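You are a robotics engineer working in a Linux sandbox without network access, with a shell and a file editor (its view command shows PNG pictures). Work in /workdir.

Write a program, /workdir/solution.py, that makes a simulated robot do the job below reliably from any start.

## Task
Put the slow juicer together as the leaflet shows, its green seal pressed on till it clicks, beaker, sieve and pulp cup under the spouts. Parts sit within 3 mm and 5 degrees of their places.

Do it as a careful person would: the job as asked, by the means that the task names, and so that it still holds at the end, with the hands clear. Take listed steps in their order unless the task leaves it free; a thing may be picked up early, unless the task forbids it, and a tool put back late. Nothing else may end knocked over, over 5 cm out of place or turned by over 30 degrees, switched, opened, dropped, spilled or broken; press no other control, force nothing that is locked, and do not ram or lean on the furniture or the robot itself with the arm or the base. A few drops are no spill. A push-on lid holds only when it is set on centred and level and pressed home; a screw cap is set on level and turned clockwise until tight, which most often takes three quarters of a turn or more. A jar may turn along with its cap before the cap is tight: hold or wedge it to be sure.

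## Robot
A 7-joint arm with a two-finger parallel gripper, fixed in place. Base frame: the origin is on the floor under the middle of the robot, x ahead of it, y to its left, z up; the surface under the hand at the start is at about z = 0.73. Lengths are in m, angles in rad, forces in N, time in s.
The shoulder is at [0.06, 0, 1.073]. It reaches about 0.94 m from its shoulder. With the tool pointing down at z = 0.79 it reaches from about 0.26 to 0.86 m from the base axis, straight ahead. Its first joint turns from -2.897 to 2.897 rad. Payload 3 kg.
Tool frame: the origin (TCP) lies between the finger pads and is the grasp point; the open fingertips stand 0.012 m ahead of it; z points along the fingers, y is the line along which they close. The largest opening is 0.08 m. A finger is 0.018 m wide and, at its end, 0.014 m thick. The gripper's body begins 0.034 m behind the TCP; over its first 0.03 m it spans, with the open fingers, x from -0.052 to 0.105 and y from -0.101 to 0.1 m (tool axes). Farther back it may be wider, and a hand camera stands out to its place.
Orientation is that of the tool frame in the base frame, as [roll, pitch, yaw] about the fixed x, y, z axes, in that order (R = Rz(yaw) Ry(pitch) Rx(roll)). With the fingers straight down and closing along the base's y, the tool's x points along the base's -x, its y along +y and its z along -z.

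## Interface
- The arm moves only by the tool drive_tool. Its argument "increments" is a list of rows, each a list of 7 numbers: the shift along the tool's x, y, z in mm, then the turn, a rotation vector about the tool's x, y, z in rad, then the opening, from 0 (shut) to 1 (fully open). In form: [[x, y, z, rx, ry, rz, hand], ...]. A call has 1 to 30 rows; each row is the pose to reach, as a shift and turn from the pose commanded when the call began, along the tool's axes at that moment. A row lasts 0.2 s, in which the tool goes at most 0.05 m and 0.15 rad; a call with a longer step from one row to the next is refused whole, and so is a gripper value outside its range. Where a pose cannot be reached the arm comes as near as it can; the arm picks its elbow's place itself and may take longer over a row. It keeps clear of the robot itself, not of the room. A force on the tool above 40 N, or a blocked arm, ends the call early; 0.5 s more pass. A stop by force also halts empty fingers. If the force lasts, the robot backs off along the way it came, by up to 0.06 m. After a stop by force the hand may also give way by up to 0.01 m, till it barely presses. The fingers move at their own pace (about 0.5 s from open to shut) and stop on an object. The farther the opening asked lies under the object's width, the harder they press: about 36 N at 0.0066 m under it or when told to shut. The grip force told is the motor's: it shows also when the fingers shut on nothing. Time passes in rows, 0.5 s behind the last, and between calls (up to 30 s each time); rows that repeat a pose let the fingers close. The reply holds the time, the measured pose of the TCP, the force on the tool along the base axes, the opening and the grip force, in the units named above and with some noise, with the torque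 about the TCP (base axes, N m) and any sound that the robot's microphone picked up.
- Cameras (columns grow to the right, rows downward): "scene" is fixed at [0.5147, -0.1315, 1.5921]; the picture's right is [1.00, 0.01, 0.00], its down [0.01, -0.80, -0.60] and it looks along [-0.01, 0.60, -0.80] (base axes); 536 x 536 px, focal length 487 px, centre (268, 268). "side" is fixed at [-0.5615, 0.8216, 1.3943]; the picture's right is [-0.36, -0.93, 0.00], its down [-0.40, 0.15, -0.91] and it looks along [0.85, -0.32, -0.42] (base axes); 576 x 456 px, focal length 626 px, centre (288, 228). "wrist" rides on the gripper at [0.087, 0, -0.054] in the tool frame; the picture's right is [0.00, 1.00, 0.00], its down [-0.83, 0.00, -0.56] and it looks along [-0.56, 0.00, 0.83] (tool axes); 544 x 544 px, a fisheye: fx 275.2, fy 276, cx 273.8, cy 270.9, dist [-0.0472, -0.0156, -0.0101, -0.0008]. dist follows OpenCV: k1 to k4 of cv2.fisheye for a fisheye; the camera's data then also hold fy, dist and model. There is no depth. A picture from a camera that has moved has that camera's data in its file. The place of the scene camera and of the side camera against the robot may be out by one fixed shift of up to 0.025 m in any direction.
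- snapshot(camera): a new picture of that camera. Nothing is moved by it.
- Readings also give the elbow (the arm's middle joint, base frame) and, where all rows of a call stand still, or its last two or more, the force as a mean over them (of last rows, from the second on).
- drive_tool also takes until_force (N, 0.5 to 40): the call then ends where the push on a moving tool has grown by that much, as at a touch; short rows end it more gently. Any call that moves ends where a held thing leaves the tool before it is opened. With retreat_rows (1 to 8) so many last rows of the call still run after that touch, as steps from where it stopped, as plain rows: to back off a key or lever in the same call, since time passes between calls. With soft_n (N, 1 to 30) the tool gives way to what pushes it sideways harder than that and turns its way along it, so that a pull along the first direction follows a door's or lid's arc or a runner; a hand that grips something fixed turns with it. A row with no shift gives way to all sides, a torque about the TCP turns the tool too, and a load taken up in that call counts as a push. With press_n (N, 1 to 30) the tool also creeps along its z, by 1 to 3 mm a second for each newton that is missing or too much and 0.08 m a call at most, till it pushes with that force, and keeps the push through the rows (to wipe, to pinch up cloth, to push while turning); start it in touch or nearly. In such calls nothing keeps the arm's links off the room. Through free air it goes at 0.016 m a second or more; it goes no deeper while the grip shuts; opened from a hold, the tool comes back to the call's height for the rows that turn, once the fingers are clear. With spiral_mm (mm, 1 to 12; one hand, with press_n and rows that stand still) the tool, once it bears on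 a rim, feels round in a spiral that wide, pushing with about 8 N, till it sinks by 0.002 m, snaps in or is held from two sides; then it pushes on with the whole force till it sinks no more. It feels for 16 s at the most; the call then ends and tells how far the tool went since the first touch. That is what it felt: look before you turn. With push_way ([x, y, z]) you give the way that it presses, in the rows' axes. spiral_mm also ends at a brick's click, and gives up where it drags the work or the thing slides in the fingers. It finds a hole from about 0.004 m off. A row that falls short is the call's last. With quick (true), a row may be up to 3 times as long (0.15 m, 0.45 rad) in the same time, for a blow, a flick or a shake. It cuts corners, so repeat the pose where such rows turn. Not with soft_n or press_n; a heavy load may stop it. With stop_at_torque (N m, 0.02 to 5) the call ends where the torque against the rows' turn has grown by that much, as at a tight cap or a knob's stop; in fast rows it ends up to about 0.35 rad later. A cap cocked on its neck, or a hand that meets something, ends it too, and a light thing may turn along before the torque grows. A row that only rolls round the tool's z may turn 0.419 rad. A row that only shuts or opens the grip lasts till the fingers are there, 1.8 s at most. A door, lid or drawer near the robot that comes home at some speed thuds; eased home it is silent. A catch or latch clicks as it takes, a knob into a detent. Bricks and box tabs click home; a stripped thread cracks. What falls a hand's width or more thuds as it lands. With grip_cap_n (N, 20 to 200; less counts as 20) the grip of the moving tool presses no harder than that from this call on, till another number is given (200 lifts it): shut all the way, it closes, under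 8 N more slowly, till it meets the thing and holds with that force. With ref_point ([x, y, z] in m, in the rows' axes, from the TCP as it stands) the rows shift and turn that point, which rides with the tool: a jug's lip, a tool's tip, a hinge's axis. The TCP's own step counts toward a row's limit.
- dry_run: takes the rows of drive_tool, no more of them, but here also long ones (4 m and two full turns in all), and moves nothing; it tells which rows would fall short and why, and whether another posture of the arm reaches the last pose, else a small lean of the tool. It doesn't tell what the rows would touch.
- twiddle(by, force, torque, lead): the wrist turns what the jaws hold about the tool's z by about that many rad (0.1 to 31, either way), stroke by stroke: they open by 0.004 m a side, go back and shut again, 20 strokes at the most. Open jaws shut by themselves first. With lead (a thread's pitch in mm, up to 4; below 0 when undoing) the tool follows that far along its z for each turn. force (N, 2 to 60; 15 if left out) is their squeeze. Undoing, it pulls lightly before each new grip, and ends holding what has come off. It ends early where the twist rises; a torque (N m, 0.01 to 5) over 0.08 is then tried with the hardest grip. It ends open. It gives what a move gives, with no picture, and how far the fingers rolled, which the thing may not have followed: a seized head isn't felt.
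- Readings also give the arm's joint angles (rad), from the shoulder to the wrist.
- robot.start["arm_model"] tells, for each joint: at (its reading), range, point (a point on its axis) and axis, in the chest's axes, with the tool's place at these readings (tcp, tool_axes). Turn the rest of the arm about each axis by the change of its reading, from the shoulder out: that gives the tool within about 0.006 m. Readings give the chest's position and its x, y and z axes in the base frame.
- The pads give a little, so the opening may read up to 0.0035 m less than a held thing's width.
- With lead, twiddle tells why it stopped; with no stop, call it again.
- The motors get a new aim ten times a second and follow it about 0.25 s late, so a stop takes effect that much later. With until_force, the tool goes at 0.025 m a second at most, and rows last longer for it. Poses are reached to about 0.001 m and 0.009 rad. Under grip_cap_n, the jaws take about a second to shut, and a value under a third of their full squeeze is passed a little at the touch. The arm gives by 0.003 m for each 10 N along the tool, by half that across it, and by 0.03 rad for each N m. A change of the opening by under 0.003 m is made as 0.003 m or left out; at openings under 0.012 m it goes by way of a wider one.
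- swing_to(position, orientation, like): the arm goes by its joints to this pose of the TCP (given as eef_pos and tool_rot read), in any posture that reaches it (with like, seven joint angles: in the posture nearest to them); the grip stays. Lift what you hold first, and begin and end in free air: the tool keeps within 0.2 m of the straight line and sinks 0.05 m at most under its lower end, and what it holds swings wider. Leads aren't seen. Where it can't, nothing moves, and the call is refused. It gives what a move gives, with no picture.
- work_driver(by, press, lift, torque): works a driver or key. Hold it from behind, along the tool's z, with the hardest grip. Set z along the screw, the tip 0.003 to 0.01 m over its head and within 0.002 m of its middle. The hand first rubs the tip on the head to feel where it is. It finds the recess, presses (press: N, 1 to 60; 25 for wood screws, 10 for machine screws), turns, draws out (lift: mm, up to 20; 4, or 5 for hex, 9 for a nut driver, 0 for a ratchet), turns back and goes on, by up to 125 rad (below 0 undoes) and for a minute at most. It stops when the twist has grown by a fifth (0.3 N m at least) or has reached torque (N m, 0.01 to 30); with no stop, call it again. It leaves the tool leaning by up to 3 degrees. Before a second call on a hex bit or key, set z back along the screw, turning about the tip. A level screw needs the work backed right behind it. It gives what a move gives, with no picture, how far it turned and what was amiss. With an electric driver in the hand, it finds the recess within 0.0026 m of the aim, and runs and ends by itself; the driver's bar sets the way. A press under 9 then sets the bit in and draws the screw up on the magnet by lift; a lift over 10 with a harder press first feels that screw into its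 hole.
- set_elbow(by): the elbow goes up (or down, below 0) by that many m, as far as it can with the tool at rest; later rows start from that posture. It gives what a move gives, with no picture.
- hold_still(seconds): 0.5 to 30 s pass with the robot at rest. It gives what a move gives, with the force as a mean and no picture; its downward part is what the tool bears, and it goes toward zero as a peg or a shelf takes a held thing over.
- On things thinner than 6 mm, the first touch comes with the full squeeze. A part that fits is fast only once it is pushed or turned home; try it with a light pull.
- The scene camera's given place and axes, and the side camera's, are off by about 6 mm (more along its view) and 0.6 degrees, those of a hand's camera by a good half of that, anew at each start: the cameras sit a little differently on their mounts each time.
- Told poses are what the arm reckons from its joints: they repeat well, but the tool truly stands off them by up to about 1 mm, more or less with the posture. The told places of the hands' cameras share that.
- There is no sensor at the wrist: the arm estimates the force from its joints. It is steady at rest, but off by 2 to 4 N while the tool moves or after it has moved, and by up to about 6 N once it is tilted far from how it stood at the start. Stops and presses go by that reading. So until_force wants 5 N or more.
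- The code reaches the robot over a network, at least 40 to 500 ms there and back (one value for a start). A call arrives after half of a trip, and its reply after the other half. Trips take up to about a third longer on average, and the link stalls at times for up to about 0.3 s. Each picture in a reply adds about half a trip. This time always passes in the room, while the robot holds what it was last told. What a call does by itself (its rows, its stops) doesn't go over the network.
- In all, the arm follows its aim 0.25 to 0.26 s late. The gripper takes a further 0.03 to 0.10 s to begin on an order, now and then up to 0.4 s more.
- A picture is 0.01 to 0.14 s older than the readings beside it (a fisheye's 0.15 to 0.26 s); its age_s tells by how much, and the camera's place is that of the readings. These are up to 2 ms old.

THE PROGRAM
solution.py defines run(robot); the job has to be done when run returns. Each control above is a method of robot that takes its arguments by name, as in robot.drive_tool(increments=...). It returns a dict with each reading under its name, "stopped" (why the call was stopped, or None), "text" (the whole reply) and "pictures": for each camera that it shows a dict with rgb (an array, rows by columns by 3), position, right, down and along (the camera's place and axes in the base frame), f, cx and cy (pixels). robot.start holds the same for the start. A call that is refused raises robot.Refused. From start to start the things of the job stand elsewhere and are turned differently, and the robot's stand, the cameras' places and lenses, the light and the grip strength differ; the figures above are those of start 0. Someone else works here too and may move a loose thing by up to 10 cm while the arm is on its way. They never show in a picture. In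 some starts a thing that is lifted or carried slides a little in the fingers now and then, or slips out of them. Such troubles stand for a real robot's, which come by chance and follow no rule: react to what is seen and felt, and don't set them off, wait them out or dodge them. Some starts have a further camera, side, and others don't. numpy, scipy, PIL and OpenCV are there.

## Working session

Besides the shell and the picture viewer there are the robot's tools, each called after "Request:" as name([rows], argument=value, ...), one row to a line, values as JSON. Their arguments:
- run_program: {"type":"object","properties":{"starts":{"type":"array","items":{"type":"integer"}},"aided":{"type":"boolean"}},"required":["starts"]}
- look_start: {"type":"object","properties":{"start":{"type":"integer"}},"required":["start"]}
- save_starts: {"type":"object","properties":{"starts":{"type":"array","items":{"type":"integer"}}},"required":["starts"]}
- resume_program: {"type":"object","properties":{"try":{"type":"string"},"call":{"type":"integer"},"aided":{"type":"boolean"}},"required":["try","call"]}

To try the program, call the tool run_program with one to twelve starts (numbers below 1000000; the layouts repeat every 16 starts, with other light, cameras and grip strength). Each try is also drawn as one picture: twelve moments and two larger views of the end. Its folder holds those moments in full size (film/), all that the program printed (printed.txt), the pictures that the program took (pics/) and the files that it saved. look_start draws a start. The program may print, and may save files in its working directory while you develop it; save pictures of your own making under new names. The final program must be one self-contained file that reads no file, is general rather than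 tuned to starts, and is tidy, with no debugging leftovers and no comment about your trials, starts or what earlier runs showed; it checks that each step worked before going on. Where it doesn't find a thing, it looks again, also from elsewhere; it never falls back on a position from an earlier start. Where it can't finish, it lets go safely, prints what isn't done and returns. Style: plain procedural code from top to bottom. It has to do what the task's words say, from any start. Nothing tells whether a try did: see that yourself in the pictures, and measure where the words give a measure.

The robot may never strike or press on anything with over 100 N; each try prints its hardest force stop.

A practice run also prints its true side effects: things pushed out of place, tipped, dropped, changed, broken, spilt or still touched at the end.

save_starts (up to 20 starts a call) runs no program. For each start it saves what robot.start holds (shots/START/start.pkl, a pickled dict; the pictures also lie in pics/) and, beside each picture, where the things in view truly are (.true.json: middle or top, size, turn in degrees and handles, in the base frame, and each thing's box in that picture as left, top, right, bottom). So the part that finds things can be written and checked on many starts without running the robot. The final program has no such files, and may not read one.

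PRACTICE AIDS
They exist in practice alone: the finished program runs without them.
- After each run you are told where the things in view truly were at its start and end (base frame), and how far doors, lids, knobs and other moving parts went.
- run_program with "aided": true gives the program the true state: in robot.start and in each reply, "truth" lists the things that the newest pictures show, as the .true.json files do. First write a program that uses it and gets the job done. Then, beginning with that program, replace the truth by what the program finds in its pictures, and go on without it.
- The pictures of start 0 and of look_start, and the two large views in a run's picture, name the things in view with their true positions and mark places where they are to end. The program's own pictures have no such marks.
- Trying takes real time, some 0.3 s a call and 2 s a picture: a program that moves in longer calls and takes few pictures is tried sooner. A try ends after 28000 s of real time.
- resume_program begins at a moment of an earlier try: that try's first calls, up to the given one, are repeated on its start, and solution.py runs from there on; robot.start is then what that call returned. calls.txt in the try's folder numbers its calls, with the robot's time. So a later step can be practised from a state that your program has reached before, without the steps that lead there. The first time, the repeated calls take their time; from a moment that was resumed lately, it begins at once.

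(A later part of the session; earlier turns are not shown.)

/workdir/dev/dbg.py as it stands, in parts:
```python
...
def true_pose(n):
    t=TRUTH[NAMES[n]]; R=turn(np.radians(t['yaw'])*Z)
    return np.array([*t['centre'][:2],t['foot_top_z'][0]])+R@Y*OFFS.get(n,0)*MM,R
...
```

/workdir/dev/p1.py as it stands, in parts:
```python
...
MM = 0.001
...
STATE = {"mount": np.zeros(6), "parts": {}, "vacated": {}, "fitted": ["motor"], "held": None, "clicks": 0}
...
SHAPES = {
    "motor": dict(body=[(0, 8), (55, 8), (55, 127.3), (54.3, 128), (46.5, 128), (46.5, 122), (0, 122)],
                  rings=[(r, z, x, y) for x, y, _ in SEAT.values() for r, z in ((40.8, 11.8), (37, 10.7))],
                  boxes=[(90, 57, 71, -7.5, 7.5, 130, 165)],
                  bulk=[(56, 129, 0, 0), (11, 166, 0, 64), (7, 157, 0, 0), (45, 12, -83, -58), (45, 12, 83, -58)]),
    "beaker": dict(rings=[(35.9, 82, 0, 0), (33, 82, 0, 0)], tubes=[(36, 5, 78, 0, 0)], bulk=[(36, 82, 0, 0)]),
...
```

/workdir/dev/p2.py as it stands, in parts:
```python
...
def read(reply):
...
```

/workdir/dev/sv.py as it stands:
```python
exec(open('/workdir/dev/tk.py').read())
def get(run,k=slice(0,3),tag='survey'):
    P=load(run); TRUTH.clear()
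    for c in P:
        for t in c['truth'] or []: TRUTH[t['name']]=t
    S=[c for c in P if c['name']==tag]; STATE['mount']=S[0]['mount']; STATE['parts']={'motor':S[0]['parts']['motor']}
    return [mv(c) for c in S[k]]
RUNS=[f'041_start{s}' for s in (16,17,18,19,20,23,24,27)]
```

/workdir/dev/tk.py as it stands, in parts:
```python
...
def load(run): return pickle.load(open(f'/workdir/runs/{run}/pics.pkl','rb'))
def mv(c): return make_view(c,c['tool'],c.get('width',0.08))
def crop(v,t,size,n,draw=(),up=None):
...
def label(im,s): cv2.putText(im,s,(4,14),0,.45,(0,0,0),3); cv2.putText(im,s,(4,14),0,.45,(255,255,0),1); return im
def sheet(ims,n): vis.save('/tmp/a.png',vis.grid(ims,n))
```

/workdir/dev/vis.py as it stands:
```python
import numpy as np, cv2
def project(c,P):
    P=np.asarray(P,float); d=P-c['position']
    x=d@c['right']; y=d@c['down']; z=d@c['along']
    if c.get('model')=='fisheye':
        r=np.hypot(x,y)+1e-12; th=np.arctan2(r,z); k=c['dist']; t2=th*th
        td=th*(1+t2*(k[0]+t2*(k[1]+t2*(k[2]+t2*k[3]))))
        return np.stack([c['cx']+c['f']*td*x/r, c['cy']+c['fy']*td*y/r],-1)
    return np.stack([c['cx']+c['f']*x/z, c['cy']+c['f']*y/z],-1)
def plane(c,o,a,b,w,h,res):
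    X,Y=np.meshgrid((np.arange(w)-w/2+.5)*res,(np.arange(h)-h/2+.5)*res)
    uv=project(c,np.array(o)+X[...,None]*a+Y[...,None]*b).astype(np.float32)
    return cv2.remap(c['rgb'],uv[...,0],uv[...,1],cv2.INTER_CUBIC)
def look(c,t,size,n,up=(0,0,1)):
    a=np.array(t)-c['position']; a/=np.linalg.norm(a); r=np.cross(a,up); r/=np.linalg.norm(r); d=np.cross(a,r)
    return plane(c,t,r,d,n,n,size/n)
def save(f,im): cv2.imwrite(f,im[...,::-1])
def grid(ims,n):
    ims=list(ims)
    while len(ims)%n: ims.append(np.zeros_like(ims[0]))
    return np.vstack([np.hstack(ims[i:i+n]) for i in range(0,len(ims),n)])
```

```bash
cd /workdir/dev; cat p4.py; cat e_main.py
```

```text
# ---------------------------------------------------------------- taking a part
# spot: where the TCP goes, in the part's frame; jaws: opening on the way in, opening asked, width held (mm)
GRIPS = {
    "beaker": dict(spot=(0, 0, 78), jaws=(80, 0, 71)),
    "cup": dict(spot=(0, 0, 78), jaws=(80, 0, 71)),
    "sieve": dict(spot=(0, 0, 25), jaws=(80, 0, 73)),
    "bowl": dict(spot=(54.5, 0, 66), jaws=(30, 0, 3)),
    "stopper": dict(spot=(0, 0, 24), jaws=(36, 0, 17)),
    "seal": dict(spot=(0, 0, 16.5), jaws=(44, 31, 31)),
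    "frame": dict(spot=(0, 0, 59), jaws=(46, 80, 65)),
    "strainer": dict(spot=(0, 0, 65), jaws=(34, 80, 50)),
    "auger": dict(spot=(0, 0, 73), jaws=(40, 0, 19.5)),
    "lid": dict(spot=(0, -16, 86), jaws=(64, 0, 42)),
    "pusher": dict(spot=(0, 0, 78), jaws=(64, 0, 43)),
}
HEADINGS = np.radians(np.arange(0, 360, 10))


def is_plumb(tool):
    return tool[1][2, 2] < -0.998


def toward_back():
    return bearing(STATE["parts"]["motor"][1][:, 1])


def grip_pose(name, heading, lean):
    place, axes = STATE["parts"][name]
    return place + axes @ GRIPS[name]["spot"] * MM, hand_axes(heading, lean)


def choose_grip(name):
    """The heading and lean of the hand that suit a part best where it is."""
    way_in, _, width = GRIPS[name]["jaws"]
    cylinders, opening, spin = columns(skip=[name]), max(way_in, width) * MM, bearing(STATE["parts"][name][1][:, 0])
    headings = spin + np.radians([90, 270]) if name == "bowl" else HEADINGS
    liked = spin + np.pi / 2 if "boxes" in SHAPES[name] else toward_back()
    leans = np.radians([0, -10, 10, -20, 20] + [-5, -30, -35, -40, -45] * (name in ("seal", "stopper")))
    return cheapest([(tool_cost(grip_pose(name, heading, lean), opening, cylinders) + 0.1 * abs(wrap(heading - liked))
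                      + 5 * (name == "seal" and lean != 0), (heading, lean)) for heading in headings for lean in leans])


def check_hold():
    name = STATE["held"]
    if abs(STATE["width"] / MM - GRIPS[name]["jaws"][2]) > 2.5:
        let_go()
        raise Setback("it is not between the fingers")


def take(name):
    way_in, asked, _ = np.array(GRIPS[name]["jaws"]) * MM
    heading, lean = choose_grip(name)
    TAG[0] = "take " + name  # DEV
    STATE["opening"] = WIDEST
    travel(within_reach(shifted(grip_pose(name, heading, lean), 0.05 * Z)))
    view, expected = look(), STATE["parts"][name]
    DBG.clear()  # DEV
    found = find(name, [view], expected[0], 0.03)
    print("   take", name, np.degrees([heading, lean]).round(), err(name), [(round(d[1], 2), round(d[2], 2)) for d in DBG])  # DEV
    if not found or np.linalg.norm(STATE["parts"][name][0] - expected[0]) > 0.012:
        raise Setback("it is no longer where it was")
    fits = [fit_on_table(name, [view], pose, (5, 3, 2, 2)) for pose in (expected, STATE["parts"][name])]
    STATE["parts"][name] = fits[int(fits[1][1] > fits[0][1] + 0.04)][0]
    print("        ", err(name), [round(float(f[1]), 2) for f in fits])  # DEV
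    STATE["opening"] = way_in
    tool = grip_pose(name, heading, lean)
    settle(shifted(tool, 0.025 * Z), within=0.5 * MM)
    move(tool)
    set_jaws(asked, 200 if name == "auger" else 30)
    st("gripped " + name)  # DEV
    STATE["vacated"].setdefault(name, STATE["parts"][name])
    STATE["held"], STATE["grip"] = name, compose(inverse(STATE["tool"]), STATE["parts"].pop(name))
    check_hold()
    move(within_reach(shifted(STATE["tool"], 0.03 * Z)))
    check_hold()


def let_go():
    """Open the fingers where they are and draw them out."""
    name = STATE["held"]
    STATE["parts"][name], STATE["held"] = compose(STATE["tool"], STATE["grip"]), None
    set_jaws(GRIPS[name]["jaws"][0] * MM)
    move(within_reach(shifted(STATE["tool"], 0.04 * Z)))


# ---------------------------------------------------------------- placing a part
# The part that carries it, its foot in that part's frame, and the depth to which it goes in (mm).
HOMES = {"beaker": ("motor", SEAT["beaker"], 5), "cup": ("motor", SEAT["cup"], 5), "sieve": ("beaker", (0, 0, 66), 18),
         "bowl": ("motor", (0, 0, 122), 44), "stopper": ("bowl", (-66, -46, 27), 10), "seal": ("bowl", (0, 0, 10), 25),
         "frame": ("bowl", (0, 0, 10), 66), "strainer": ("bowl", (0, 0, 10), 66), "auger": ("bowl", (0, 0, 10), 66),
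         "lid": ("bowl", (0, 0, 69), 18), "pusher": ("lid", (0, -16, 29), 67)}
INSIDE = ("seal", "frame", "strainer", "auger")
SEARCH = [np.zeros(3)] + [radius * MM * turn(angle * Z) @ X for radius in (1.2, 2.4) for angle in np.radians([0, 180, 120, 300, 60, 240])]


def home(name):
    host, offset, _ = HOMES[name]
    return compose(STATE["parts"][host], (np.array(offset) * MM, np.eye(3)))


def tool_for(target):
    return compose(target, inverse(STATE["grip"]))


def ways_to_put(target, skip=()):
    """The turns of the held part at a target that the hand can manage, with their costs."""
    cylinders, options = columns(skip), []
    for spin in [0] if "boxes" in SHAPES[STATE["held"]] else HEADINGS:
        pose = target[0], target[1] @ turn(spin * Z)
        tool = tool_for(pose)
        options.append((tool_cost(tool, STATE["width"] + 0.008, cylinders) + 0.1 * abs(wrap(as_numbers(tool)[6] - toward_back())), pose))
    return options


def set_down():
    """Stand the held part on a place that it or a wider part has left free."""
    name, options = STATE["held"], []
    for other, pose in STATE["vacated"].items():
        if girth(other) >= girth(name) and is_upright(pose) and gap_to(columns(), pose[0][None]) > girth(name):
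            far = strain((pose[0], hand_axes(bearing(pose[0]))))
            options += [(cost + 10 * (far > 0.5) + 0.5 * (other != name), target) for cost, target in ways_to_put(pose)]
    tool = tool_for(cheapest(options))
    travel(within_reach(shifted(tool, 0.012 * Z)))
    if not feel(tool[0] - STATE["tool"][0] - 0.01 * Z):
        raise Setback("there is nothing under it")
    let_go()


def bring_over(name):
    """Carry the held part above its place and measure it there; gives the tool's pose that puts it home."""
    TAG[0] = "put " + name  # DEV
    target = cheapest(ways_to_put(home(name), ("motor", "bowl", *INSIDE) if name in INSIDE else ()))
    travel(shifted(tool_for(target), (HOMES[name][2] + 15) * MM * Z))
    check_hold()
    measure_grip(look())
    return tool_for(target)


def lower(tool, depth, slack):
    """Lower the held part to a pose of the tool, trying round about wherever it catches."""
    lift = depth + 4 * MM
    for offset in SEARCH:
        settle(shifted(tool, offset + lift * Z))
        touched = feel(-(lift + 5 * MM) * Z, step=4 * MM)
        high = STATE["tool"][0][2] - tool[0][2]
        st(f"down {STATE['held']} {(offset * 1000).round(1)}: high by {high * 1000:.1f}")  # DEV
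        if not touched:
            raise Setback("there is nothing under it")
        if high < slack:
            return
        lift = high + 4 * MM
    raise Setback("it does not go in")


def sits_right(name):
    """Look at a part from two sides and tell whether it is in its place."""
    TAG[0] = "inspect " + name  # DEV
    STATE["opening"], target = WIDEST, home(name)
    STATE["parts"][name] = target
    headings = (toward_back() + np.pi / 2, toward_back()) if name in ("bowl", "lid") else (as_numbers(STATE["tool"])[6],)
    views = close_views(name, headings, 0.04)
    (place, axes), support = fit_pose(SHAPES[name], views, target, (0.002, 0.002, 0.002, 0.03, 0.03, 0.03), (6, 4, 3, 2, 2),
                                      others=neighbours(name))
    spin = wrap(bearing(axes[:, 0]) - bearing(target[1][:, 0]))
    print("   inspect", name, ((place - target[0]) * 1000).round(1), np.degrees(turn_between(target[1], axes)).round(1), round(support, 2)); show(name)  # DEV
    STATE["parts"][name] = np.r_[place[:2], target[0][2]], turn(spin * Z) @ target[1]
    return support > 0.25 and np.linalg.norm(place - target[0]) < 4 * MM and np.linalg.norm(tipping(Z, axes[:, 2])) < 0.09


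def press(force, deepest=0.0, drift=np.zeros(3), steps=1):
    """Press down in short steps, drifting sideways over so many of them, until the force, a depth or a click."""
    (place, axes), clicks = STATE["tool"], STATE["clicks"]
    for step in range(1, 16):
        sink = 2 * MM * (STATE["reply"]["contact_force"][2] < force)
        aim = np.r_[(place + drift * min(1, step / steps))[:2], STATE["tool"][0][2] - sink]
        stopped = send([(aim, axes)] * 3)
        LOG.append(f"{(STATE['tool'][0][2] - place[2]) * 1000:.1f}@{STATE['reply']['contact_force'][2]:.0f}")  # DEV
        if stopped or STATE["clicks"] > clicks or STATE["tool"][0][2] < deepest:
            break
        if step >= steps and STATE["reply"]["contact_force"][2] > force:
            break
    print("      press", " ".join(LOG)); LOG.clear()  # DEV


def unload():
    send([shifted(STATE["tool"], 0.012 * Z)] * 3)


def fit_plain(name):
    lower(bring_over(name), HOMES[name][2] * MM, (2.2 if name in SEAT else 3.5) * MM)
    let_go()


# ---------------------------------------------------------------- the stopper
STOPPER_HEAD = dict(body=[(0, 8), (8.8, 8), (8.8, 20.6), (7.5, 22), (0, 22)])
BOWL_GIVE = 2.3 * MM  # so far the socket moves outward as the bowl tips under a push


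def outward():
    return unit((home("stopper")[0] - STATE["parts"]["bowl"][0]) * (1, 1, 0))


def see_stopper():
    """Measure the stopper in its socket from two sides."""
    TAG[0] = "see stopper"  # DEV
    STATE["opening"], STATE["parts"]["stopper"] = WIDEST, home("stopper")
    views = close_views("stopper", bearing(-outward()) + np.radians([-50, 50]), 0.05)
    pose, support = fit_pose(STOPPER_HEAD, views, home("stopper"), (0.003, 0.003, 0.002, 0.3, 0.3, 0), (8, 6, 4, 3, 2, 2),
                             home("stopper")[0] + 15 * MM * Z)
    print("   stopper", ((pose[0] - home("stopper")[0]) * 1000).round(1), "lean", np.degrees(pose[1][:2, 2]).round(1), round(support, 2)); show("stopper")  # DEV
    if support < 0.55:
        raise Setback("it is not in its socket")
    return pose


def push_stopper_home():
    """Press the stopper with the shut fingertips, drawing it upright, until it sits."""
    for attempt in range(5):
        place, axes = see_stopper()
        if attempt and place[2] < home("stopper")[0][2] + 1.2 * MM and axes[2, 2] > np.cos(np.radians(2.5)):
            return
        tool = place + 22 * MM * axes[:, 2] + 12 * MM * Z, hand_axes(bearing(-outward()))
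        STATE["opening"] = 0
        travel(shifted(tool, 8 * MM * Z))
        feel(-14 * MM * Z)
        press(18 + 3 * attempt, drift=BOWL_GIVE / 2 * outward() - 0.02 * axes[:, 2], steps=6)
        unload()
    raise Setback("it does not go home")


def fit_stopper(name):
    tool = bring_over(name)
    lower(tool, HOMES[name][2] * MM, 8 * MM)
    press(12, tool[0][2] - 2 * MM, BOWL_GIVE * outward(), 4)
    let_go()
    push_stopper_home()


# ---------------------------------------------------------------- the seal
ROCKING = ((0, 1), (0, 2), (0, 3), (1.5, 2), (1.5, 0.5), (0, 1), (-1.5, 0.5), (-1.5, 2), (0, 1.5), (0, 0), (0, -1.5), (0, 0))


def see_seal(view):
    """The seal's pose on the bowl's hub, and the share of its outline that the picture shows."""
    foot, fits = STATE["parts"]["bowl"][0], []
    for tilt, height, count in ((0, 12, 1), (10, 17, 6), (25, 18, 8)):
        for angle in np.arange(count) * 2 * np.pi / count:
            guess = foot + height * MM * Z, turn(np.radians(tilt) * turn(angle * Z) @ X)
            fits.append(fit_pose(SHAPES["seal"], [view], guess, (0.001, 0.001, 0.003, 0.15, 0.15, 0), (4, 3, 2, 2)))
    pose, support = max(fits, key=lambda fit: fit[1])
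    print("   seal", ((pose[0] - foot) * 1000).round(1), "tilt", np.degrees(np.arccos(pose[1][2, 2])).round(1), "high", np.degrees(bearing(-pose[1][:, 2])).round(), round(support, 2)); show("seal")  # DEV
    return pose, support


def thread_seal(name):
    """Pass the seal down the shaft as far as the hand fits into the bowl, and let it drop onto the hub."""
    tool = bring_over(name)
    lowest = STATE["parts"]["bowl"][0][2] + 0.042
    settle(at_height(tool, lowest + 0.011))
    feel(-0.011 * Z)
    st("seal down")  # DEV
    if STATE["tool"][0][2] > lowest + 0.004:
        raise Setback("it does not go onto the shaft")
    let_go()


def auger_over_hub(side, offset, height):
    """The tool's pose that holds the auger so far off the hub that its skirt covers one side of the seal."""
    foot = STATE["parts"]["bowl"][0] - offset * side + height * Z
    tools = [(foot - axes @ STATE["grip"][0], axes) for axes in (hand_axes(bearing(side) + k * np.pi / 2) for k in (1, -1))]
    return min(tools, key=lambda tool: abs(wrist_roll(tool)))


def work_seal(side, cocked, offset):
    """Bear on one side of the seal with the auger's skirt: draw a cocked seal level, or press and rock a level one."""
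    tool = auger_over_hub(side, offset, 0.037)
    travel(shifted(tool, 0.045 * Z))
    settle(tool, STATE["grip"][0], 0.5 * MM)
    feel(-0.022 * Z)
    touch, clicks = STATE["tool"], STATE["clicks"]
    st(f"auger touches at {(touch[0] + touch[1] @ STATE['grip'][0] - STATE['parts']['bowl'][0]) * 1000} e {offset * 1000} side {np.degrees(bearing(side)):.0f}")  # DEV
    if cocked:
        press(14, drift=5 * MM * side, steps=12)
    else:
        press(24, STATE["parts"]["bowl"][0][2] + 0.017 + STATE["grip"][0][2])
        place, axes = STATE["tool"]
        foot = place + axes @ STATE["grip"][0]
        leans = [turn(np.radians(a * side + b * np.cross(Z, side))) @ axes for a, b in ROCKING for _ in range(2)]
        if STATE["clicks"] == clicks:
            send([(foot - lean @ STATE["grip"][0], lean) for lean in leans])
    st("worked")  # DEV
    unload()
    move(shifted(tool, 0.045 * Z))


def click_seal():
    """The fingers cannot reach the seal in the bowl, so the auger's skirt presses it on."""
    clicks, side = STATE["clicks"], turn(toward_back() * Z) @ Y
    for attempt in range(10):
        axes = auger_over_hub(side, 0, 0)[1]
        travel((STATE["parts"]["bowl"][0] + 0.165 * Z - 0.025 * axes[:, 0], axes))
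        TAG[0] = "see seal"  # DEV
        view = look()
        measure_grip(view)
        (_, axes), support = see_seal(view)
        if STATE["clicks"] > clicks:
            return
        tilt = np.degrees(np.arccos(axes[2, 2]))
        side = unit(-axes[:, 2] * (1, 1, 0)) if tilt > 3 else turn(2.4 * attempt * Z) @ side
        work_seal(side, tilt > 17, (12 if tilt > 17 else (8.5, 8, 9)[attempt % 3]) * MM)
    raise Setback("the seal does not click")


def fit_seal(name):
    thread_seal(name)
    fetch("auger")
    click_seal()
    set_down()
    sits_right("bowl")


# ---------------------------------------------------------------- the job
ORDER = ("beaker", "cup", "sieve", "bowl", "stopper", "seal", "frame", "strainer", "auger", "lid", "pusher")


def fetch(name):
    locate(name)
    take(name)
    if name == "seal" and not is_plumb(STATE["tool"]):
        set_down()
        take(name)


def install(name):
    fetch(name)
    mark(name + "_held")  # DEV
    {"stopper": fit_stopper, "seal": fit_seal}.get(name, fit_plain)(name)
    if name not in ("seal", "stopper") and not sits_right(name):
        print("NOT RIGHT", name)
    STATE["fitted"].append(name)
    mark(name)  # DEV


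def begin(robot):
    STATE["robot"] = robot
    read(robot.start)
    STATE["opening"] = min(STATE["width"], WIDEST)
    note_truth(robot.start)  # DEV


def run(robot):
    try:
        if 'BLOB' in globals():
            restore(robot,BLOB); begin(robot)
            if STATE['held']: STATE['opening']=GRIPS[STATE['held']]['jaws'][1]*MM
        else:
            begin(robot); STATE['opening']=WIDEST
            find_motor()
            survey(list(CUES)[1:]); mark('survey')
        for name in ORDER:
            if name not in STATE['fitted']: install(name)
    finally:
        dump()
```

```bash
cd /workdir; ls; cat mk.sh; cat callat.sh; cat dev/tk.py; cat /tmp/t11.py; ls /tmp/*.py; ls start0/pics
```

```text
callat.sh
dev
mk.sh
pics
runs
shots
solution.py
start0
#!/bin/bash
# mk.sh [state.pkl] : development build
cd /workdir
cat dev/p1.py dev/p1b.py dev/dbg.py dev/p2.py dev/p3.py dev/p4.py > solution.py
if [ -n "$1" ]; then python3 -c "print('BLOB =',repr(open('$1','rb').read()))" >> solution.py; fi
cat dev/e.py >> solution.py
python3 -c "import solution"
#!/bin/bash
# callat.sh run label : call number of a mark
t=$(grep "^MARK $2 " /workdir/runs/$1/printed.txt | tail -1 | cut -d' ' -f3); grep -E "[ =]$t( |s|$|:)" /workdir/runs/$1/calls.txt | cut -c1-120
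import sys,pickle; sys.path.insert(0,'/workdir/dev')
exec(''.join(open(f'/workdir/dev/{f}.py').read() for f in ('p1','p1b','dbg','p2','p3','p4')))
import vis
np.set_printoptions(precision=2,suppress=True,linewidth=200)
U=np.array([1,-1,0])/2**.5; V=np.array([1,1,0])/2**.5
def load(run): return pickle.load(open(f'/workdir/runs/{run}/pics.pkl','rb'))
def mv(c): return make_view(c,c['tool'],c.get('width',0.08))
def crop(v,t,size,n,draw=(),up=None):
    eye=camera(v)[0]; a=unit(t-eye); r=unit(np.cross(a,up if up is not None else Z if abs(a[2])<.995 else V)); d=np.cross(a,r)
    g=(np.arange(n)-n/2+.5)*size/n; P=t+g[None,:,None]*r+g[:,None,None]*d
    im=sample(np.ascontiguousarray(v['rgb']),project(v,P)).copy()
    for it in draw:
        p=outline(it[0],it[1],v)[0] if isinstance(it,tuple) else it
        q=eye+(p-eye)*(((t-eye)@a)/((p-eye)@a))[:,None]-t
        for x,y in zip(q@r,q@d): cv2.circle(im,(int(round((x/size*n+n/2-.5)*16)),int(round((y/size*n+n/2-.5)*16))),14,(255,0,255),-1,cv2.LINE_AA,4)
    return im
def label(im,s): cv2.putText(im,s,(4,14),0,.45,(0,0,0),3); cv2.putText(im,s,(4,14),0,.45,(255,255,0),1); return im
def sheet(ims,n): vis.save('/tmp/a.png',vis.grid(ims,n))
exec(open('/workdir/dev/sv.py').read())
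import glob,os
for r in sorted(os.listdir('/workdir/runs')):
    if not os.path.exists(f'/workdir/runs/{r}/pics.pkl') or int(r[:3])<int(sys.argv[1]): continue
    for c in load(r):
        n=c.get('held')
        if n in sys.argv[2:] and c.get('grip') is not None:
            TRUTH.clear()
            for t in c['truth'] or []: TRUTH[t['name']]=t
            if NAMES[n] not in TRUTH: continue
            t=TRUTH[NAMES[n]]; tool=c['tool']; STATE.update(mount=c['mount'],held=n,tool=tool,width=c['width'],grip=c['grip'])
            print(r[:3],c['name'],'true',((true_pose(n)[0]-tool[0])@tool[1]*1000).round(1),'tilt',t['tilt'],'w',c['width'],end=' ')
            measure_grip(mv(c))
/tmp/c.py
/tmp/hd.py
/tmp/m1.py
/tmp/m2.py
/tmp/m3.py
/tmp/m4.py
/tmp/m5.py
/tmp/m6.py
/tmp/m7.py
/tmp/sh.py
/tmp/t1.py
/tmp/t10.py
/tmp/t11.py
/tmp/t2.py
/tmp/t3.py
/tmp/t4.py
/tmp/t5.py
/tmp/t6.py
/tmp/t7.py
/tmp/t8.py
/tmp/t9.py
/tmp/z.py
000_scene.json
000_scene.png
000_side.json
000_side.png
000_wrist.json
000_wrist.png
```

View /workdir/start0/pics/000_scene.png

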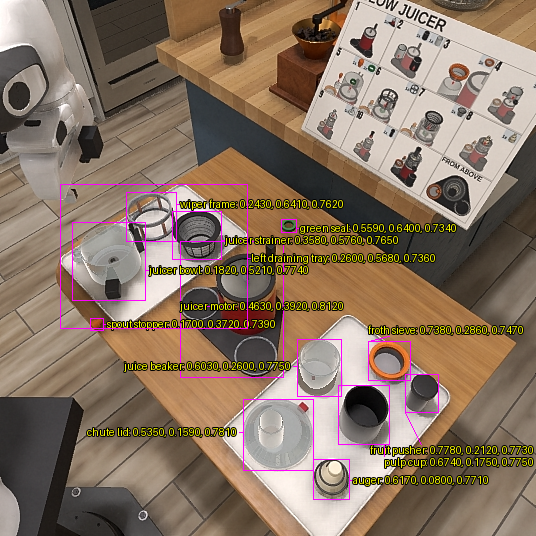

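```bash
cd /workdir; cat dev/sv.py; python3 /tmp/t11.py 40 auger seal beaker cup sieve bowl stopper frame strainer lid pusher 2>&1 | tail -50
```

```text
exec(open('/workdir/dev/tk.py').read())
def get(run,k=slice(0,3),tag='survey'):
    P=load(run); TRUTH.clear()
    for c in P:
        for t in c['truth'] or []: TRUTH[t['name']]=t
    S=[c for c in P if c['name']==tag]; STATE['mount']=S[0]['mount']; STATE['parts']={'motor':S[0]['parts']['motor']}
    return [mv(c) for c in S[k]]
RUNS=[f'041_start{s}' for s in (16,17,18,19,20,23,24,27)]
040 put auger true [ 2.  -0.2 72.3] tilt 0 w 0.0195    grip auger [ 5.  -0.7 72.6] moved [ 3.6 -1.  -0.1] [ 0.5  2.3 -0.2] 0.63
040 put lid true [-16.8   0.1  86. ] tilt 0 w 0.0418    grip lid [-15.9  -0.7  85.7] moved [-0.9 -0.2 -0.1] [ 0.  -0.1 -0.2] 0.58
040 put pusher true [-1.2 -0.1 77.7] tilt 1 w 0.0428    grip pusher [-0.4 -0.1 78.3] moved [-0.6 -0.1  0.4] [-0.  -0.2 -0. ] 0.66
043 put beaker true [-1.4 -0.3 77.3] tilt 0 w 0.0713    grip beaker [-0.9 -1.2 77.4] moved [-1.3 -0.8 -0.1] [ 0.1 -0.3 -0.1] 0.88
043 put cup true [-0.2 -0.2 78. ] tilt 0 w 0.0713    grip cup [ 1.  -0.1 77.6] moved [ 0.4 -0.4 -0.5] [ 0.1 -0.4 -0. ] 0.79
043 put sieve true [-0.3 -0.1 25.1] tilt 0 w 0.0722    grip sieve [-0.2 -0.8 25.5] moved [-1.1 -0.7  0.3] [ 0.1 -0.1 -0.2] 0.72
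043 put bowl true [ 0.2 53.3 67.3] tilt 1 w 0.0037    grip bowl [ 1.4 52.8 66.5] moved [-0.6 -1.5  0.8] [ 0.6 -0.2  0.9] 0.48
044 put stopper true [-2.3  0.3 24.4] tilt 0 w 0.0167    grip stopper [-1.3 -0.7 24.5] moved [-1.  -0.7  0.4] [ 0.7 -0.2  0.1] 0.74
047 put seal true [-1.4  0.3 19.7] tilt 0 w 0.0313    grip seal [ 2.7 -0.5 16.7] moved [ 2.8 -0.4  0.3] [ 0.4  1.1 -0.1] 0.49
047 see seal true [-0.3 -0.5 72.9] tilt 0 w 0.0195    grip auger [ 2.6 -0.9 72.6] moved [ 2.6 -0.8 -0.5] [ 0.5  2.  -0.1] 0.54
047 see seal true [ 0.8 -0.9 73.5] tilt 1 w 0.0189    grip auger [ 3.5 -0.1 73.3] moved [0.9 0.8 0.7] [-0.4  0.7  0.1] 0.59
047 see seal true [ 0.1  0.  73.2] tilt 1 w 0.0189    grip auger [ 4.2 -0.6 73.2] moved [ 0.6 -0.4 -0.1] [ 0.1  0.5 -0.1] 0.58
047 see seal true [ 0.8 -0.6 73.1] tilt 1 w 0.0189    grip auger [ 3.9 -0.2 73.2] moved [-0.3  0.4  0. ] [-0.2 -0.2  0. ] 0.58
047 put frame true [-2.2  0.3 57.8] tilt 0 w 0.0651    grip frame [-1.4 -0.4 59.1] moved [-0.8 -0.7  0.8] [-0.  -1.   0.1] 0.63
047 put strainer true [-1.  -0.3 65.8] tilt 0 w 0.0505    grip strainer [ 0.2 -0.6 65.3] moved [-0.1 -0.1 -0.1] [-0.  -0.3  0. ] 0.69
047 put auger true [ 0.2  0.2 73.1] tilt 0 w 0.0195    grip auger [ 2.7 -0.9 73.4] moved [ 2.3 -0.9  0.4] [ 0.5  1.3 -0.1] 0.58
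047 put lid true [-17.1   0.8  85.2] tilt 0 w 0.0418    grip lid [-16.6   0.1  85.5] moved [-0.1 -0.8 -0.2] [ 0.1 -0.2 -0. ] 0.61
047 put pusher true [-1.5  0.3 77.5] tilt 0 w 0.0428    grip pusher [-1.  -0.2 78.6] moved [-1.  -0.2  0.6] [ 0.  -0.4 -0. ] 0.6
```

```bash
cd /workdir; cat > /tmp/t12.py <<'E'
exec(open('/workdir/dev/sv.py').read())
ims=[]
for r,tags in (('047_start13',('put auger','put seal','see seal')),):
    for c in load(r):
        n=c.get('held')
        if c['name'] in tags and len(ims)<6:
            TRUTH.clear()
            for t in c['truth'] or []: TRUTH[t['name']]=t
            tool=c['tool']; STATE.update(mount=c['mount'],held=n,tool=tool,width=c['width'],grip=c['grip'])
            v=mv(c); tp=true_pose(n); tp=(tp[0]+tool[1]@np.array([1,-.7,0])*MM,tp[1])
            mid=tp[0]+Z*(0.035 if n=='auger' else 0.004)
            ims.append(label(crop(v,mid,0.10 if n=='auger' else .06,420,[(SHAPES[n],tp)],up=tool[1][:,0]),c['name']))
sheet(ims,3)
E
python3 /tmp/t12.py
```

```text
(no output)
```

View /tmp/a.png

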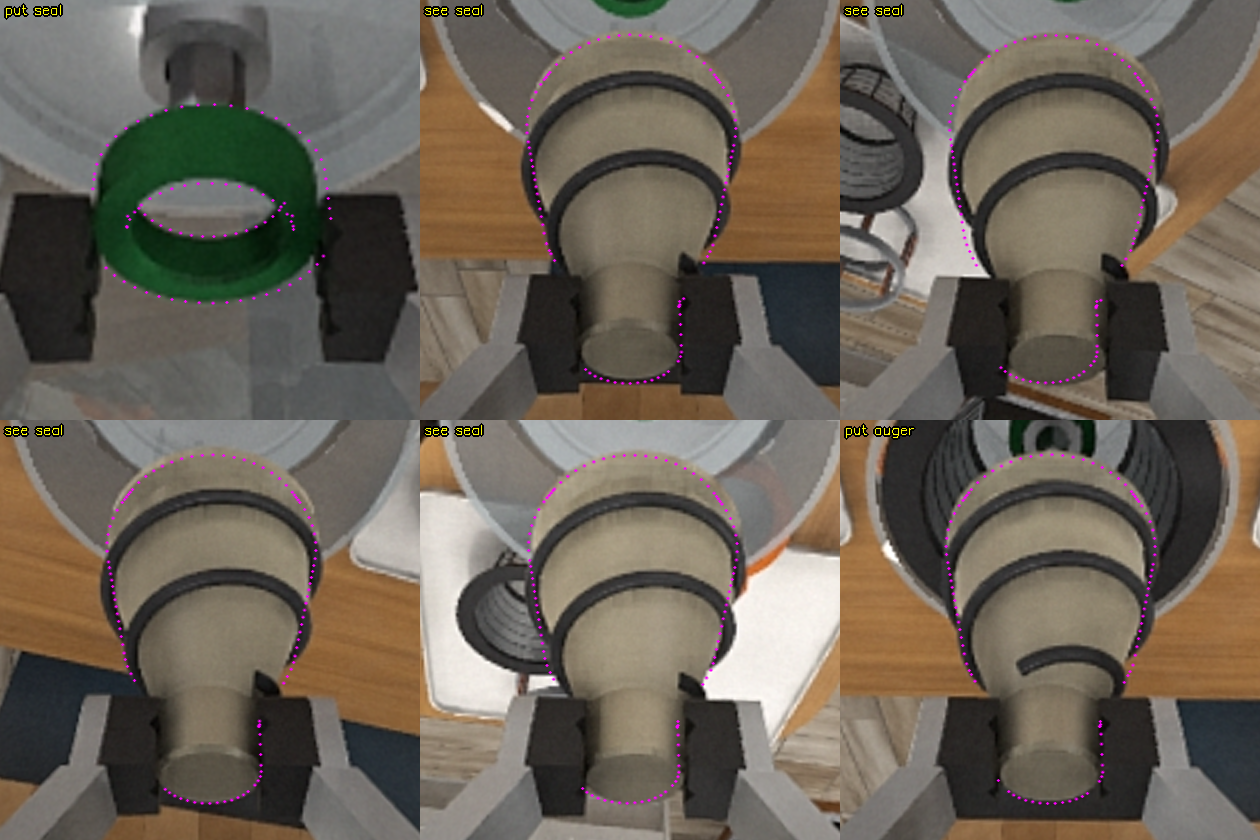

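```bash
cd /workdir; ls runs | tr '\n' ' '; echo; grep -v "^$" runs/047_start13/printed.txt | sed -n 1,75p | cut -c1-260; grep -l "snap" runs/*/printed.txt
```

```text
002_start13 003_start14 004_start14 005_start14 006_start13 007_start13 008_start13 009_start13 010_start13 011_start13 012_start13 013_start13 014_start13 015_start13 016_start13 017_start13 018_start13 019_start13 020_start13 021_start13 022_start13 023_start13 024_start13 025_start13 026_start13 027_start13 028_start13 029_start13 030_start13 031_start13 032_start13 033_start13 034_start13 035_start13 036_start13 037_start13 038_start13 039_start13 040_start13 041_start16 041_start17 041_start18 041_start19 041_start20 041_start23 041_start24 041_start27 042_start13 043_start13 044_start13 045_start13 046_start13 047_start13 
   stopper [ 1.  -0.4  0.9] lean [ 2.8 -0.5] 0.96
      truth stopper ([0.359, 0.381, 0.891], 139.0, 8, [0.879, 0.904])
      press -0.5@5 -1.9@6 -2.3@10 -3.2@13 -3.5@18 -3.6@23
   stopper [ 1.5 -1.3  0.2] lean [-2.2  0.1] 0.94
      truth stopper ([0.359, 0.38, 0.89], 140.0, 2, [0.879, 0.902])
   take seal [40.  0.] err [-1.  -1.  -0.1] [(0.85, 0.89)]
         err [-1. -1. -0.] [0.88, 0.88]
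   gripped seal t 502.1 p [0.3449, 0.716, 0.7464] F [0.6, -0.1, -0.4] w 0.0313 0.4
MARK seal_held 504.6
   grip seal [ 2.7 -0.5 16.7] moved [ 2.8 -0.4  0.3] [ 0.4  1.1 -0.1] 0.49
   seal down t 520.0 p [0.4394, 0.3673, 0.8935] F [2.4, -0.3, 1.6] w 0.0325 5.7
   take auger [10.  0.] err [ 4.9  1.8 -0.1] [(0.6, 0.47)]
         err [-0.8 -0.4 -0. ] [0.6, 0.47]
   gripped auger t 547.0 p [0.5803, 0.0198, 0.8071] F [0.3, -0.1, 1.1] w 0.0195 31.1
   grip auger [ 2.6 -0.9 72.6] moved [ 2.6 -0.8 -0.5] [ 0.5  2.  -0.1] 0.54
   seal [-0.2 -0.3 18.1] tilt 23.2 high 77.0 0.52
      truth seal ([0.442, 0.368, 0.877], 18.0, 11, [0.869, 0.885])
   auger touches at [ -2.4976 -11.4711  32.4029] e 12.0 side 77 t 576.5 p [0.4321, 0.354, 0.9563] F [0.9, -2.0, 1.8] w 0.0192 30.7
      press -0.2@4 -0.9@6 -1.3@11 -5.7@3 -6.5@8 -11.0@2 -11.0@6 -11.1@9 -11.8@12 -11.8@16 -11.8@16 -11.8@16
   worked t 592.1 p [0.4335, 0.3579, 0.9445] F [1.9, -3.2, 15.5] w 0.0189 30.8
   grip auger [ 3.5 -0.1 73.3] moved [0.9 0.8 0.7] [-0.4  0.7  0.1] 0.59
   seal [-0.3 -1.1 15.3] tilt 19.1 high 153.0 0.93
      truth seal ([0.437, 0.365, 0.868], 15.0, 0, [0.864, 0.873])
   auger touches at [10.2144 -5.9567 21.8636] e 12.0 side 153 t 614.3 p [0.449, 0.363, 0.9465] F [0.7, -2.8, 1.4] w 0.0189 30.7
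      press 0.0@5 0.1@8 0.1@11 0.1@15 -2.1@10 -2.1@14 -2.2@19 -2.2@19 -2.2@19 -2.2@19 -2.2@18 -2.2@17
   worked t 629.9 p [0.4456, 0.3651, 0.9443] F [2.4, -4.3, 17.2] w 0.0189 30.8
   grip auger [ 4.2 -0.6 73.2] moved [ 0.6 -0.4 -0.1] [ 0.1  0.5 -0.1] 0.58
   seal [ 0.1 -0.5 14.2] tilt 17.7 high 55.0 0.93
      truth seal ([0.437, 0.366, 0.868], 18.0, 0, [0.864, 0.873])
   auger touches at [ -5.5689 -10.0253  22.2119] e 12.0 side 55 t 653.2 p [0.4277, 0.3575, 0.9467] F [2.8, -0.6, 1.2] w 0.0189 30.9
      press -0.1@4 -0.4@7 -0.4@8 -0.6@15 -0.6@13 -0.5@20 -0.7@20 -2.5@14 -2.5@14 -2.5@14 -2.4@13 -2.4@18
   worked t 668.7 p [0.4306, 0.3612, 0.9443] F [6.0, 1.2, 17.7] w 0.0192 30.6
      heard snap 670.0
   grip auger [ 3.9 -0.2 73.2] moved [-0.3  0.4  0. ] [-0.2 -0.2  0. ] 0.58
   seal [-0.5 -0.7 14.5] tilt 20.2 high 143.0 0.96
      truth seal ([0.437, 0.366, 0.867], 20.0, 0, [0.863, 0.872])
   inspect bowl [-0.  -0.4 -0.1] [0.3 0.1 0.6] 0.59
      truth bowl ([0.44, 0.368, 0.892], -45.0, 0, [0.852, 0.932])
MARK seal 712.3
   take frame [50.  0.] err [-0.  -1.1 -0.7] [(0.7, 0.61)]
         err [-0.1 -1.2 -0.4] [0.63, 0.6]
   gripped frame t 737.0 p [0.2068, 0.6044, 0.7919] F [1.6, 0.0, -1.0] w 0.0651 0.0
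MARK frame_held 739.5
   grip frame [-1.4 -0.4 59.1] moved [-0.8 -0.7  0.8] [-0.  -1.   0.1] 0.63
   down frame [0. 0. 0.]: high by 0.2 t 760.2 p [0.4371, 0.3654, 0.9207] F [-0.5, -0.4, -0.3] w 0.0651 0.0
   inspect frame [0.5 0.9 0.1] [ 0.5 -0.6  0. ] 0.6
      truth frame ([0.437, 0.366, 0.89], -50.0, 0, [0.862, 0.918])
MARK frame 769.4
   take strainer [50.  0.] err [ 0.4 -1.  -0.2] [(0.79, 0.8)]
         err [ 0.4 -1.  -0.2] [0.79, 0.79]
   gripped strainer t 791.6 p [0.3219, 0.5393, 0.7993] F [0.5, 0.0, 0.5] w 0.0505 0.1
MARK strainer_held 794.1
   grip strainer [ 0.2 -0.6 65.3] moved [-0.1 -0.1 -0.1] [-0.  -0.3  0. ] 0.69
   down strainer [0. 0. 0.]: high by 1.4 t 809.5 p [0.4367, 0.3655, 0.928] F [0.7, -0.9, 1.2] w 0.0505 0.0
   inspect strainer [ 0.6 -0.   1. ] [-0.3  0.1  0. ] 0.83
      truth strainer ([0.438, 0.366, 0.893], -49.0, 0, [0.862, 0.924])
MARK strainer 818.5
   take auger [10.  0.] err [ 3.8  1.3 -0.1] [(0.62, 0.44)]
         err [ 0.  -0.4  0. ] [0.48, 0.42]
   gripped auger t 838.3 p [0.5811, 0.0206, 0.807] F [-0.4, -1.8, -0.2] w 0.0195 31.0
MARK auger_held 840.8
   grip auger [ 2.7 -0.9 73.4] moved [ 2.3 -0.9  0.4] [ 0.5  1.3 -0.1] 0.58
   down auger [0. 0. 0.]: high by 1.1 t 860.1 p [0.4378, 0.3654, 0.9359] F [0.5, 0.1, 1.2] w 0.0192 31.3
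   inspect auger [ 0.8 -0.1  0.4] [-0.3 -0.1 -0. ] 0.65
      truth auger ([0.437, 0.366, 0.9], 69.0, 0, [0.862, 0.937])
MARK auger 868.7
   take lid [40.  0.] err [-0.5 -0.7 -0.5] 0.2d [(0.63, 0.69), (0.51, 0.3), (0.43, 0.38)]
         err [-0.6 -0.7 -0.3] 0.2d [0.67, 0.69]
   gripped lid t 887.5 p [0.484, 0.1069, 0.8195] F [1.5, -0.8, -0.3] w 0.0418 30.8
MARK lid_held 890.0
   grip lid [-16.6   0.1  85.5] moved [-0.1 -0.8 -0.2] [ 0.1 -0.2 -0. ] 0.61
   down lid [0. 0. 0.]: high by 0.2 t 900.5 p [0.426, 0.3543, 1.0061] F [-0.3, -1.2, 0.8] w 0.0418 31.2
   inspect lid [ 1.9  0.7 -0.4] [ 0.1 -0.  -0.4] 0.64
      truth lid ([0.443, 0.37, 0.968], -45.0, 0, [0.921, 1.016])
MARK lid 919.3
runs/025_start13/printed.txt
runs/030_start13/printed.txt
runs/031_start13/printed.txt
runs/034_start13/printed.txt
runs/047_start13/printed.txt
```

```bash
cd /workdir; for r in 025 030 031 034; do echo == $r; grep -B9 -A3 "snap" runs/${r}_start13/printed.txt | cut -c1-230 | head -24; done; ls runs/047_start13
```

```text
== 025
      truth auger ([0.435, 0.37, 0.909], -39.0, 0, [0.872, 0.947])
[-1.2  5.6 20.8] [ 0.5  0.2 -0.6] [-0.7, -0.6, 9.4] [-0.01, -0.08, 0.1] 0.0192
[-1.1  5.5 20.8] [ 0.2  0.5 -0.7] [0.6, 0.8, 13.1] [-0.07, -0.06, 0.13] 0.0192
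      truth seal ([0.437, 0.365, 0.868], 31.0, 0, [0.864, 0.873])
      truth auger ([0.435, 0.37, 0.909], -39.0, 0, [0.872, 0.947])
[-1.1  5.8 20.7] [ 0.   0.5 -0.7] [0.2, 1.3, 16.9] [-0.05, 0.04, 0.11] 0.0192
[-0.8  5.9 20.6] [ 0.1  0.7 -0.8] [0.2, 1.9, 20.2] [-0.16, 0.11, 0.06] 0.0192
      truth seal ([0.437, 0.365, 0.868], 31.0, 0, [0.864, 0.873])
      truth auger ([0.435, 0.37, 0.909], -38.0, 1, [0.871, 0.947])
      heard snap 530.4
[-0.3  5.9 19.3] [-0.4  0.4 -2.2] [-2.4, 5.0, 22.4] [-0.36, -0.01, 0.02] 0.0192
[ 0.2  5.4 17.8] [-0.5 -0.2 -3.7] [-0.3, 2.5, 22.7] [-0.29, 0.11, -0.02] 0.0192
      truth seal ([0.437, 0.365, 0.868], 31.0, 0, [0.864, 0.873])
== 030
   touch at [ 0.2 -8.3 21.3] t 526.6 p [0.4327, 0.371, 0.9458] F [0.8, -1.8, 0.3] w 0.0195 31.5
   [ 0.7 -8.3 21.2] [1.8, -1.5, 3.5] [0.02, 0.21, 0.18] 0.0195
   [ 0.8 -8.2 20.5] [1.5, -1.3, 6.3] [-0.07, 0.08, 0.13] 0.0195
   [ 0.5 -8.3 20.5] [0.0, -0.4, 9.6] [-0.03, 0.02, 0.13] 0.0195
   [ 0.6 -8.3 20.5] [0.0, -0.6, 12.9] [-0.07, 0.1, 0.11] 0.0195
   [ 0.8 -8.4 20.4] [-1.2, -1.2, 17.2] [-0.14, 0.14, 0.11] 0.0195
   [ 0.9 -8.8 20.4] [0.0, 1.3, 19.8] [-0.15, 0.14, 0.08] 0.0195
   [ 1.  -9.1 20.2] [0.1, -0.7, 24.4] [-0.02, 0.14, 0.1] 0.0195
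   [ 0.9 -8.6 20. ] [-1.5, 0.4, 29.0] [-0.08, 0.14, 0.1] 0.0195
      heard snap 538.3
      truth seal ([0.437, 0.365, 0.867], 30.0, 0, [0.863, 0.872])
== 031
   [ 2.9 -6.8 17.6] [0.3, -0.7, 20.5] [-0.39, -0.02, -0.01] 0.0195
   [ 2.7 -7.  17.6] [1.1, 0.2, 25.3] [-0.08, -0.24, 0.06] 0.0195
   [ 2.6 -6.9 17.6] [3.4, 1.8, 32.0] [-0.07, -0.29, 0.1] 0.0195
      truth seal ([0.437, 0.366, 0.868], 64.0, 3, [0.862, 0.873])
      truth auger ([0.431, 0.371, 0.909], 155.0, 1, [0.871, 0.947])
e 0.0075 0.0 settled [ 0.1 -7.8 23.9]
      stop 343.9 in row 6: the force on the tool changed by as much a [0.4287, 0.366, 0.9455] [0.6, -0.7, -0.3]
   touch at [ 0.3 -7.1 18.9] t 343.9 p [0.4287, 0.366, 0.9455] F [0.6, -0.7, -0.3] w 0.0195 30.8
   [ 0.4 -7.  18.4] [1.5, -1.0, 6.2] [-0.05, -0.01, 0.02] 0.0195
      heard snap 346.5
   [ 0.6 -6.8 17.8] [-1.6, -3.3, 11.8] [0.0, -0.08, 0.03] 0.0195
      truth seal ([0.436, 0.366, 0.867], -96.0, 0, [0.863, 0.872])
      truth auger ([0.429, 0.366, 0.909], -175.0, 0, [0.872, 0.947])
== 034
   grip t 274.7 p [0.4123, 0.364, 1.0162] F [2.7, -0.6, -2.9] w 0.0195 31.0
e 8.5 [ 0.9 -7.9 17.8] 19.8@0 19.5@5 19.1@10 19.1@16 19.1@21 17.8@24 auger [0.432, 0.374] tilt 1 z [0.871, 0.947] seal [0.437, 0.367] tilt 3 z [0.862, 0.873]
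   rock 0 -1.5 [ 1.1 -7.6 17.5] [0.8, -2.1, 26.3] auger [0.432, 0.374] tilt 3 z [0.87, 0.948] seal [0.437, 0.367] tilt 3 z [0.863, 0.874]
   rock 0 -3 [ 1.2 -7.1 17.3] [3.8, -4.0, 23.9] auger [0.432, 0.375] tilt 4 z [0.869, 0.949] seal [0.437, 0.366] tilt 2 z [0.863, 0.873]
   rock 0 0 [ 1.1 -7.9 17.4] [0.6, -2.3, 22.6] auger [0.433, 0.374] tilt 1 z [0.871, 0.947] seal [0.437, 0.367] tilt 3 z [0.863, 0.873]
      heard snap 295.9
   rock 0 1.5 [ 1.2 -8.1 18. ] [-0.8, 0.2, 25.1] auger [0.433, 0.373] tilt 1 z [0.872, 0.947] seal [0.437, 0.367] tilt 0 z [0.863, 0.872]
calls.txt
film
film.png
pics
pics.pkl
printed.txt
solution.py
state_auger.pkl
state_auger_held.pkl
state_frame.pkl
state_frame_held.pkl
state_lid.pkl
state_lid_held.pkl
state_pusher.pkl
state_pusher_held.pkl
state_seal.pkl
state_seal_held.pkl
state_strainer.pkl
state_strainer_held.pkl
```

```bash
cd /workdir; ls -l --time-style=full-iso runs/04[0-7]*/printed.txt runs/04[0-7]*/solution.py | cut -c24-140; for s in 16 17 18; do tail -1 runs/041_start$s/calls.txt | cut -c1-100; done; tail -1 runs/047_start13/calls.txt | cut -c1-100; python3 - <<'E'
import pickle
P=pickle.load(open('/workdir/runs/047_start13/pics.pkl','rb'))
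print(len(P), [c['name'] for c in P])
E
```

```text
t  2052 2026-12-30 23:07:04.377816117 +0000 runs/040_start13/printed.txt
t 48492 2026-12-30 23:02:45.906415832 +0000 runs/040_start13/solution.py
t   125 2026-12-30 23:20:06.985844721 +0000 runs/041_start16/printed.txt
t 33563 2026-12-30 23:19:20.849249779 +0000 runs/041_start16/solution.py
t   126 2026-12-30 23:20:03.193844582 +0000 runs/041_start17/printed.txt
t 33563 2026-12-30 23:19:20.500266600 +0000 runs/041_start17/solution.py
t   123 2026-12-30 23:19:49.945844098 +0000 runs/041_start18/printed.txt
t 33563 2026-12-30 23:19:05.469842473 +0000 runs/041_start18/solution.py
t   129 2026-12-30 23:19:17.869842926 +0000 runs/041_start19/printed.txt
t 33563 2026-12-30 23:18:31.466314682 +0000 runs/041_start19/solution.py
t   132 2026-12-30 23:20:02.053844541 +0000 runs/041_start20/printed.txt
t 33563 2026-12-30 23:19:21.172143970 +0000 runs/041_start20/solution.py
t   124 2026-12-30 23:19:22.669843101 +0000 runs/041_start23/printed.txt
t 33563 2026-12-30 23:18:31.520474209 +0000 runs/041_start23/solution.py
t   124 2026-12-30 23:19:11.241842684 +0000 runs/041_start24/printed.txt
t 33563 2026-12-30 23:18:26.316783359 +0000 runs/041_start24/solution.py
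t   125 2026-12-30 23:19:13.389842762 +0000 runs/041_start27/printed.txt
t 33563 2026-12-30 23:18:31.712025548 +0000 runs/041_start27/solution.py
t   768 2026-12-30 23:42:23.301893562 +0000 runs/042_start13/printed.txt
t 53289 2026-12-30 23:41:03.701996383 +0000 runs/042_start13/solution.py
t  3181 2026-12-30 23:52:13.701915141 +0000 runs/043_start13/printed.txt
t 53381 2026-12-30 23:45:47.101914791 +0000 runs/043_start13/solution.py
t  1477 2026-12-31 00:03:34.453648362 +0000 runs/044_start13/printed.txt
t 70746 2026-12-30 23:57:04.049341012 +0000 runs/044_start13/solution.py
t  1155 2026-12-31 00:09:06.421192345 +0000 runs/045_start13/printed.txt
t 71925 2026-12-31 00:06:53.648864409 +0000 runs/045_start13/solution.py
t   970 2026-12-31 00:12:12.789958967 +0000 runs/046_start13/printed.txt
t 72357 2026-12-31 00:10:45.829126910 +0000 runs/046_start13/solution.py
t  5412 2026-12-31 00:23:55.425984647 +0000 runs/047_start13/printed.txt
t 72416 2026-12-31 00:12:59.067244138 +0000 runs/047_start13/solution.py
61 88.1 s snapshot
61 77.8 s snapshot
61 84.5 s snapshot
528 962.7 s snapshot
36 ['see stopper', 'see stopper', 'see stopper', 'see stopper', 'locate seal', 'take seal', 'put seal', 'locate auger', 'take auger', 'see seal', 'see seal', 'see seal', 'see seal', 'inspect bowl', 'inspect bowl', 'locate frame', 'take frame', 'put frame', 'inspect frame', 'locate strainer', 'take strainer', 'put strainer', 'inspect strainer', 'locate auger', 'take auger', 'put auger', 'inspect auger', 'locate lid', 'take lid', 'put lid', 'inspect lid', 'inspect lid', 'locate pusher', 'take pusher', 'put pusher', 'inspect pusher']
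```

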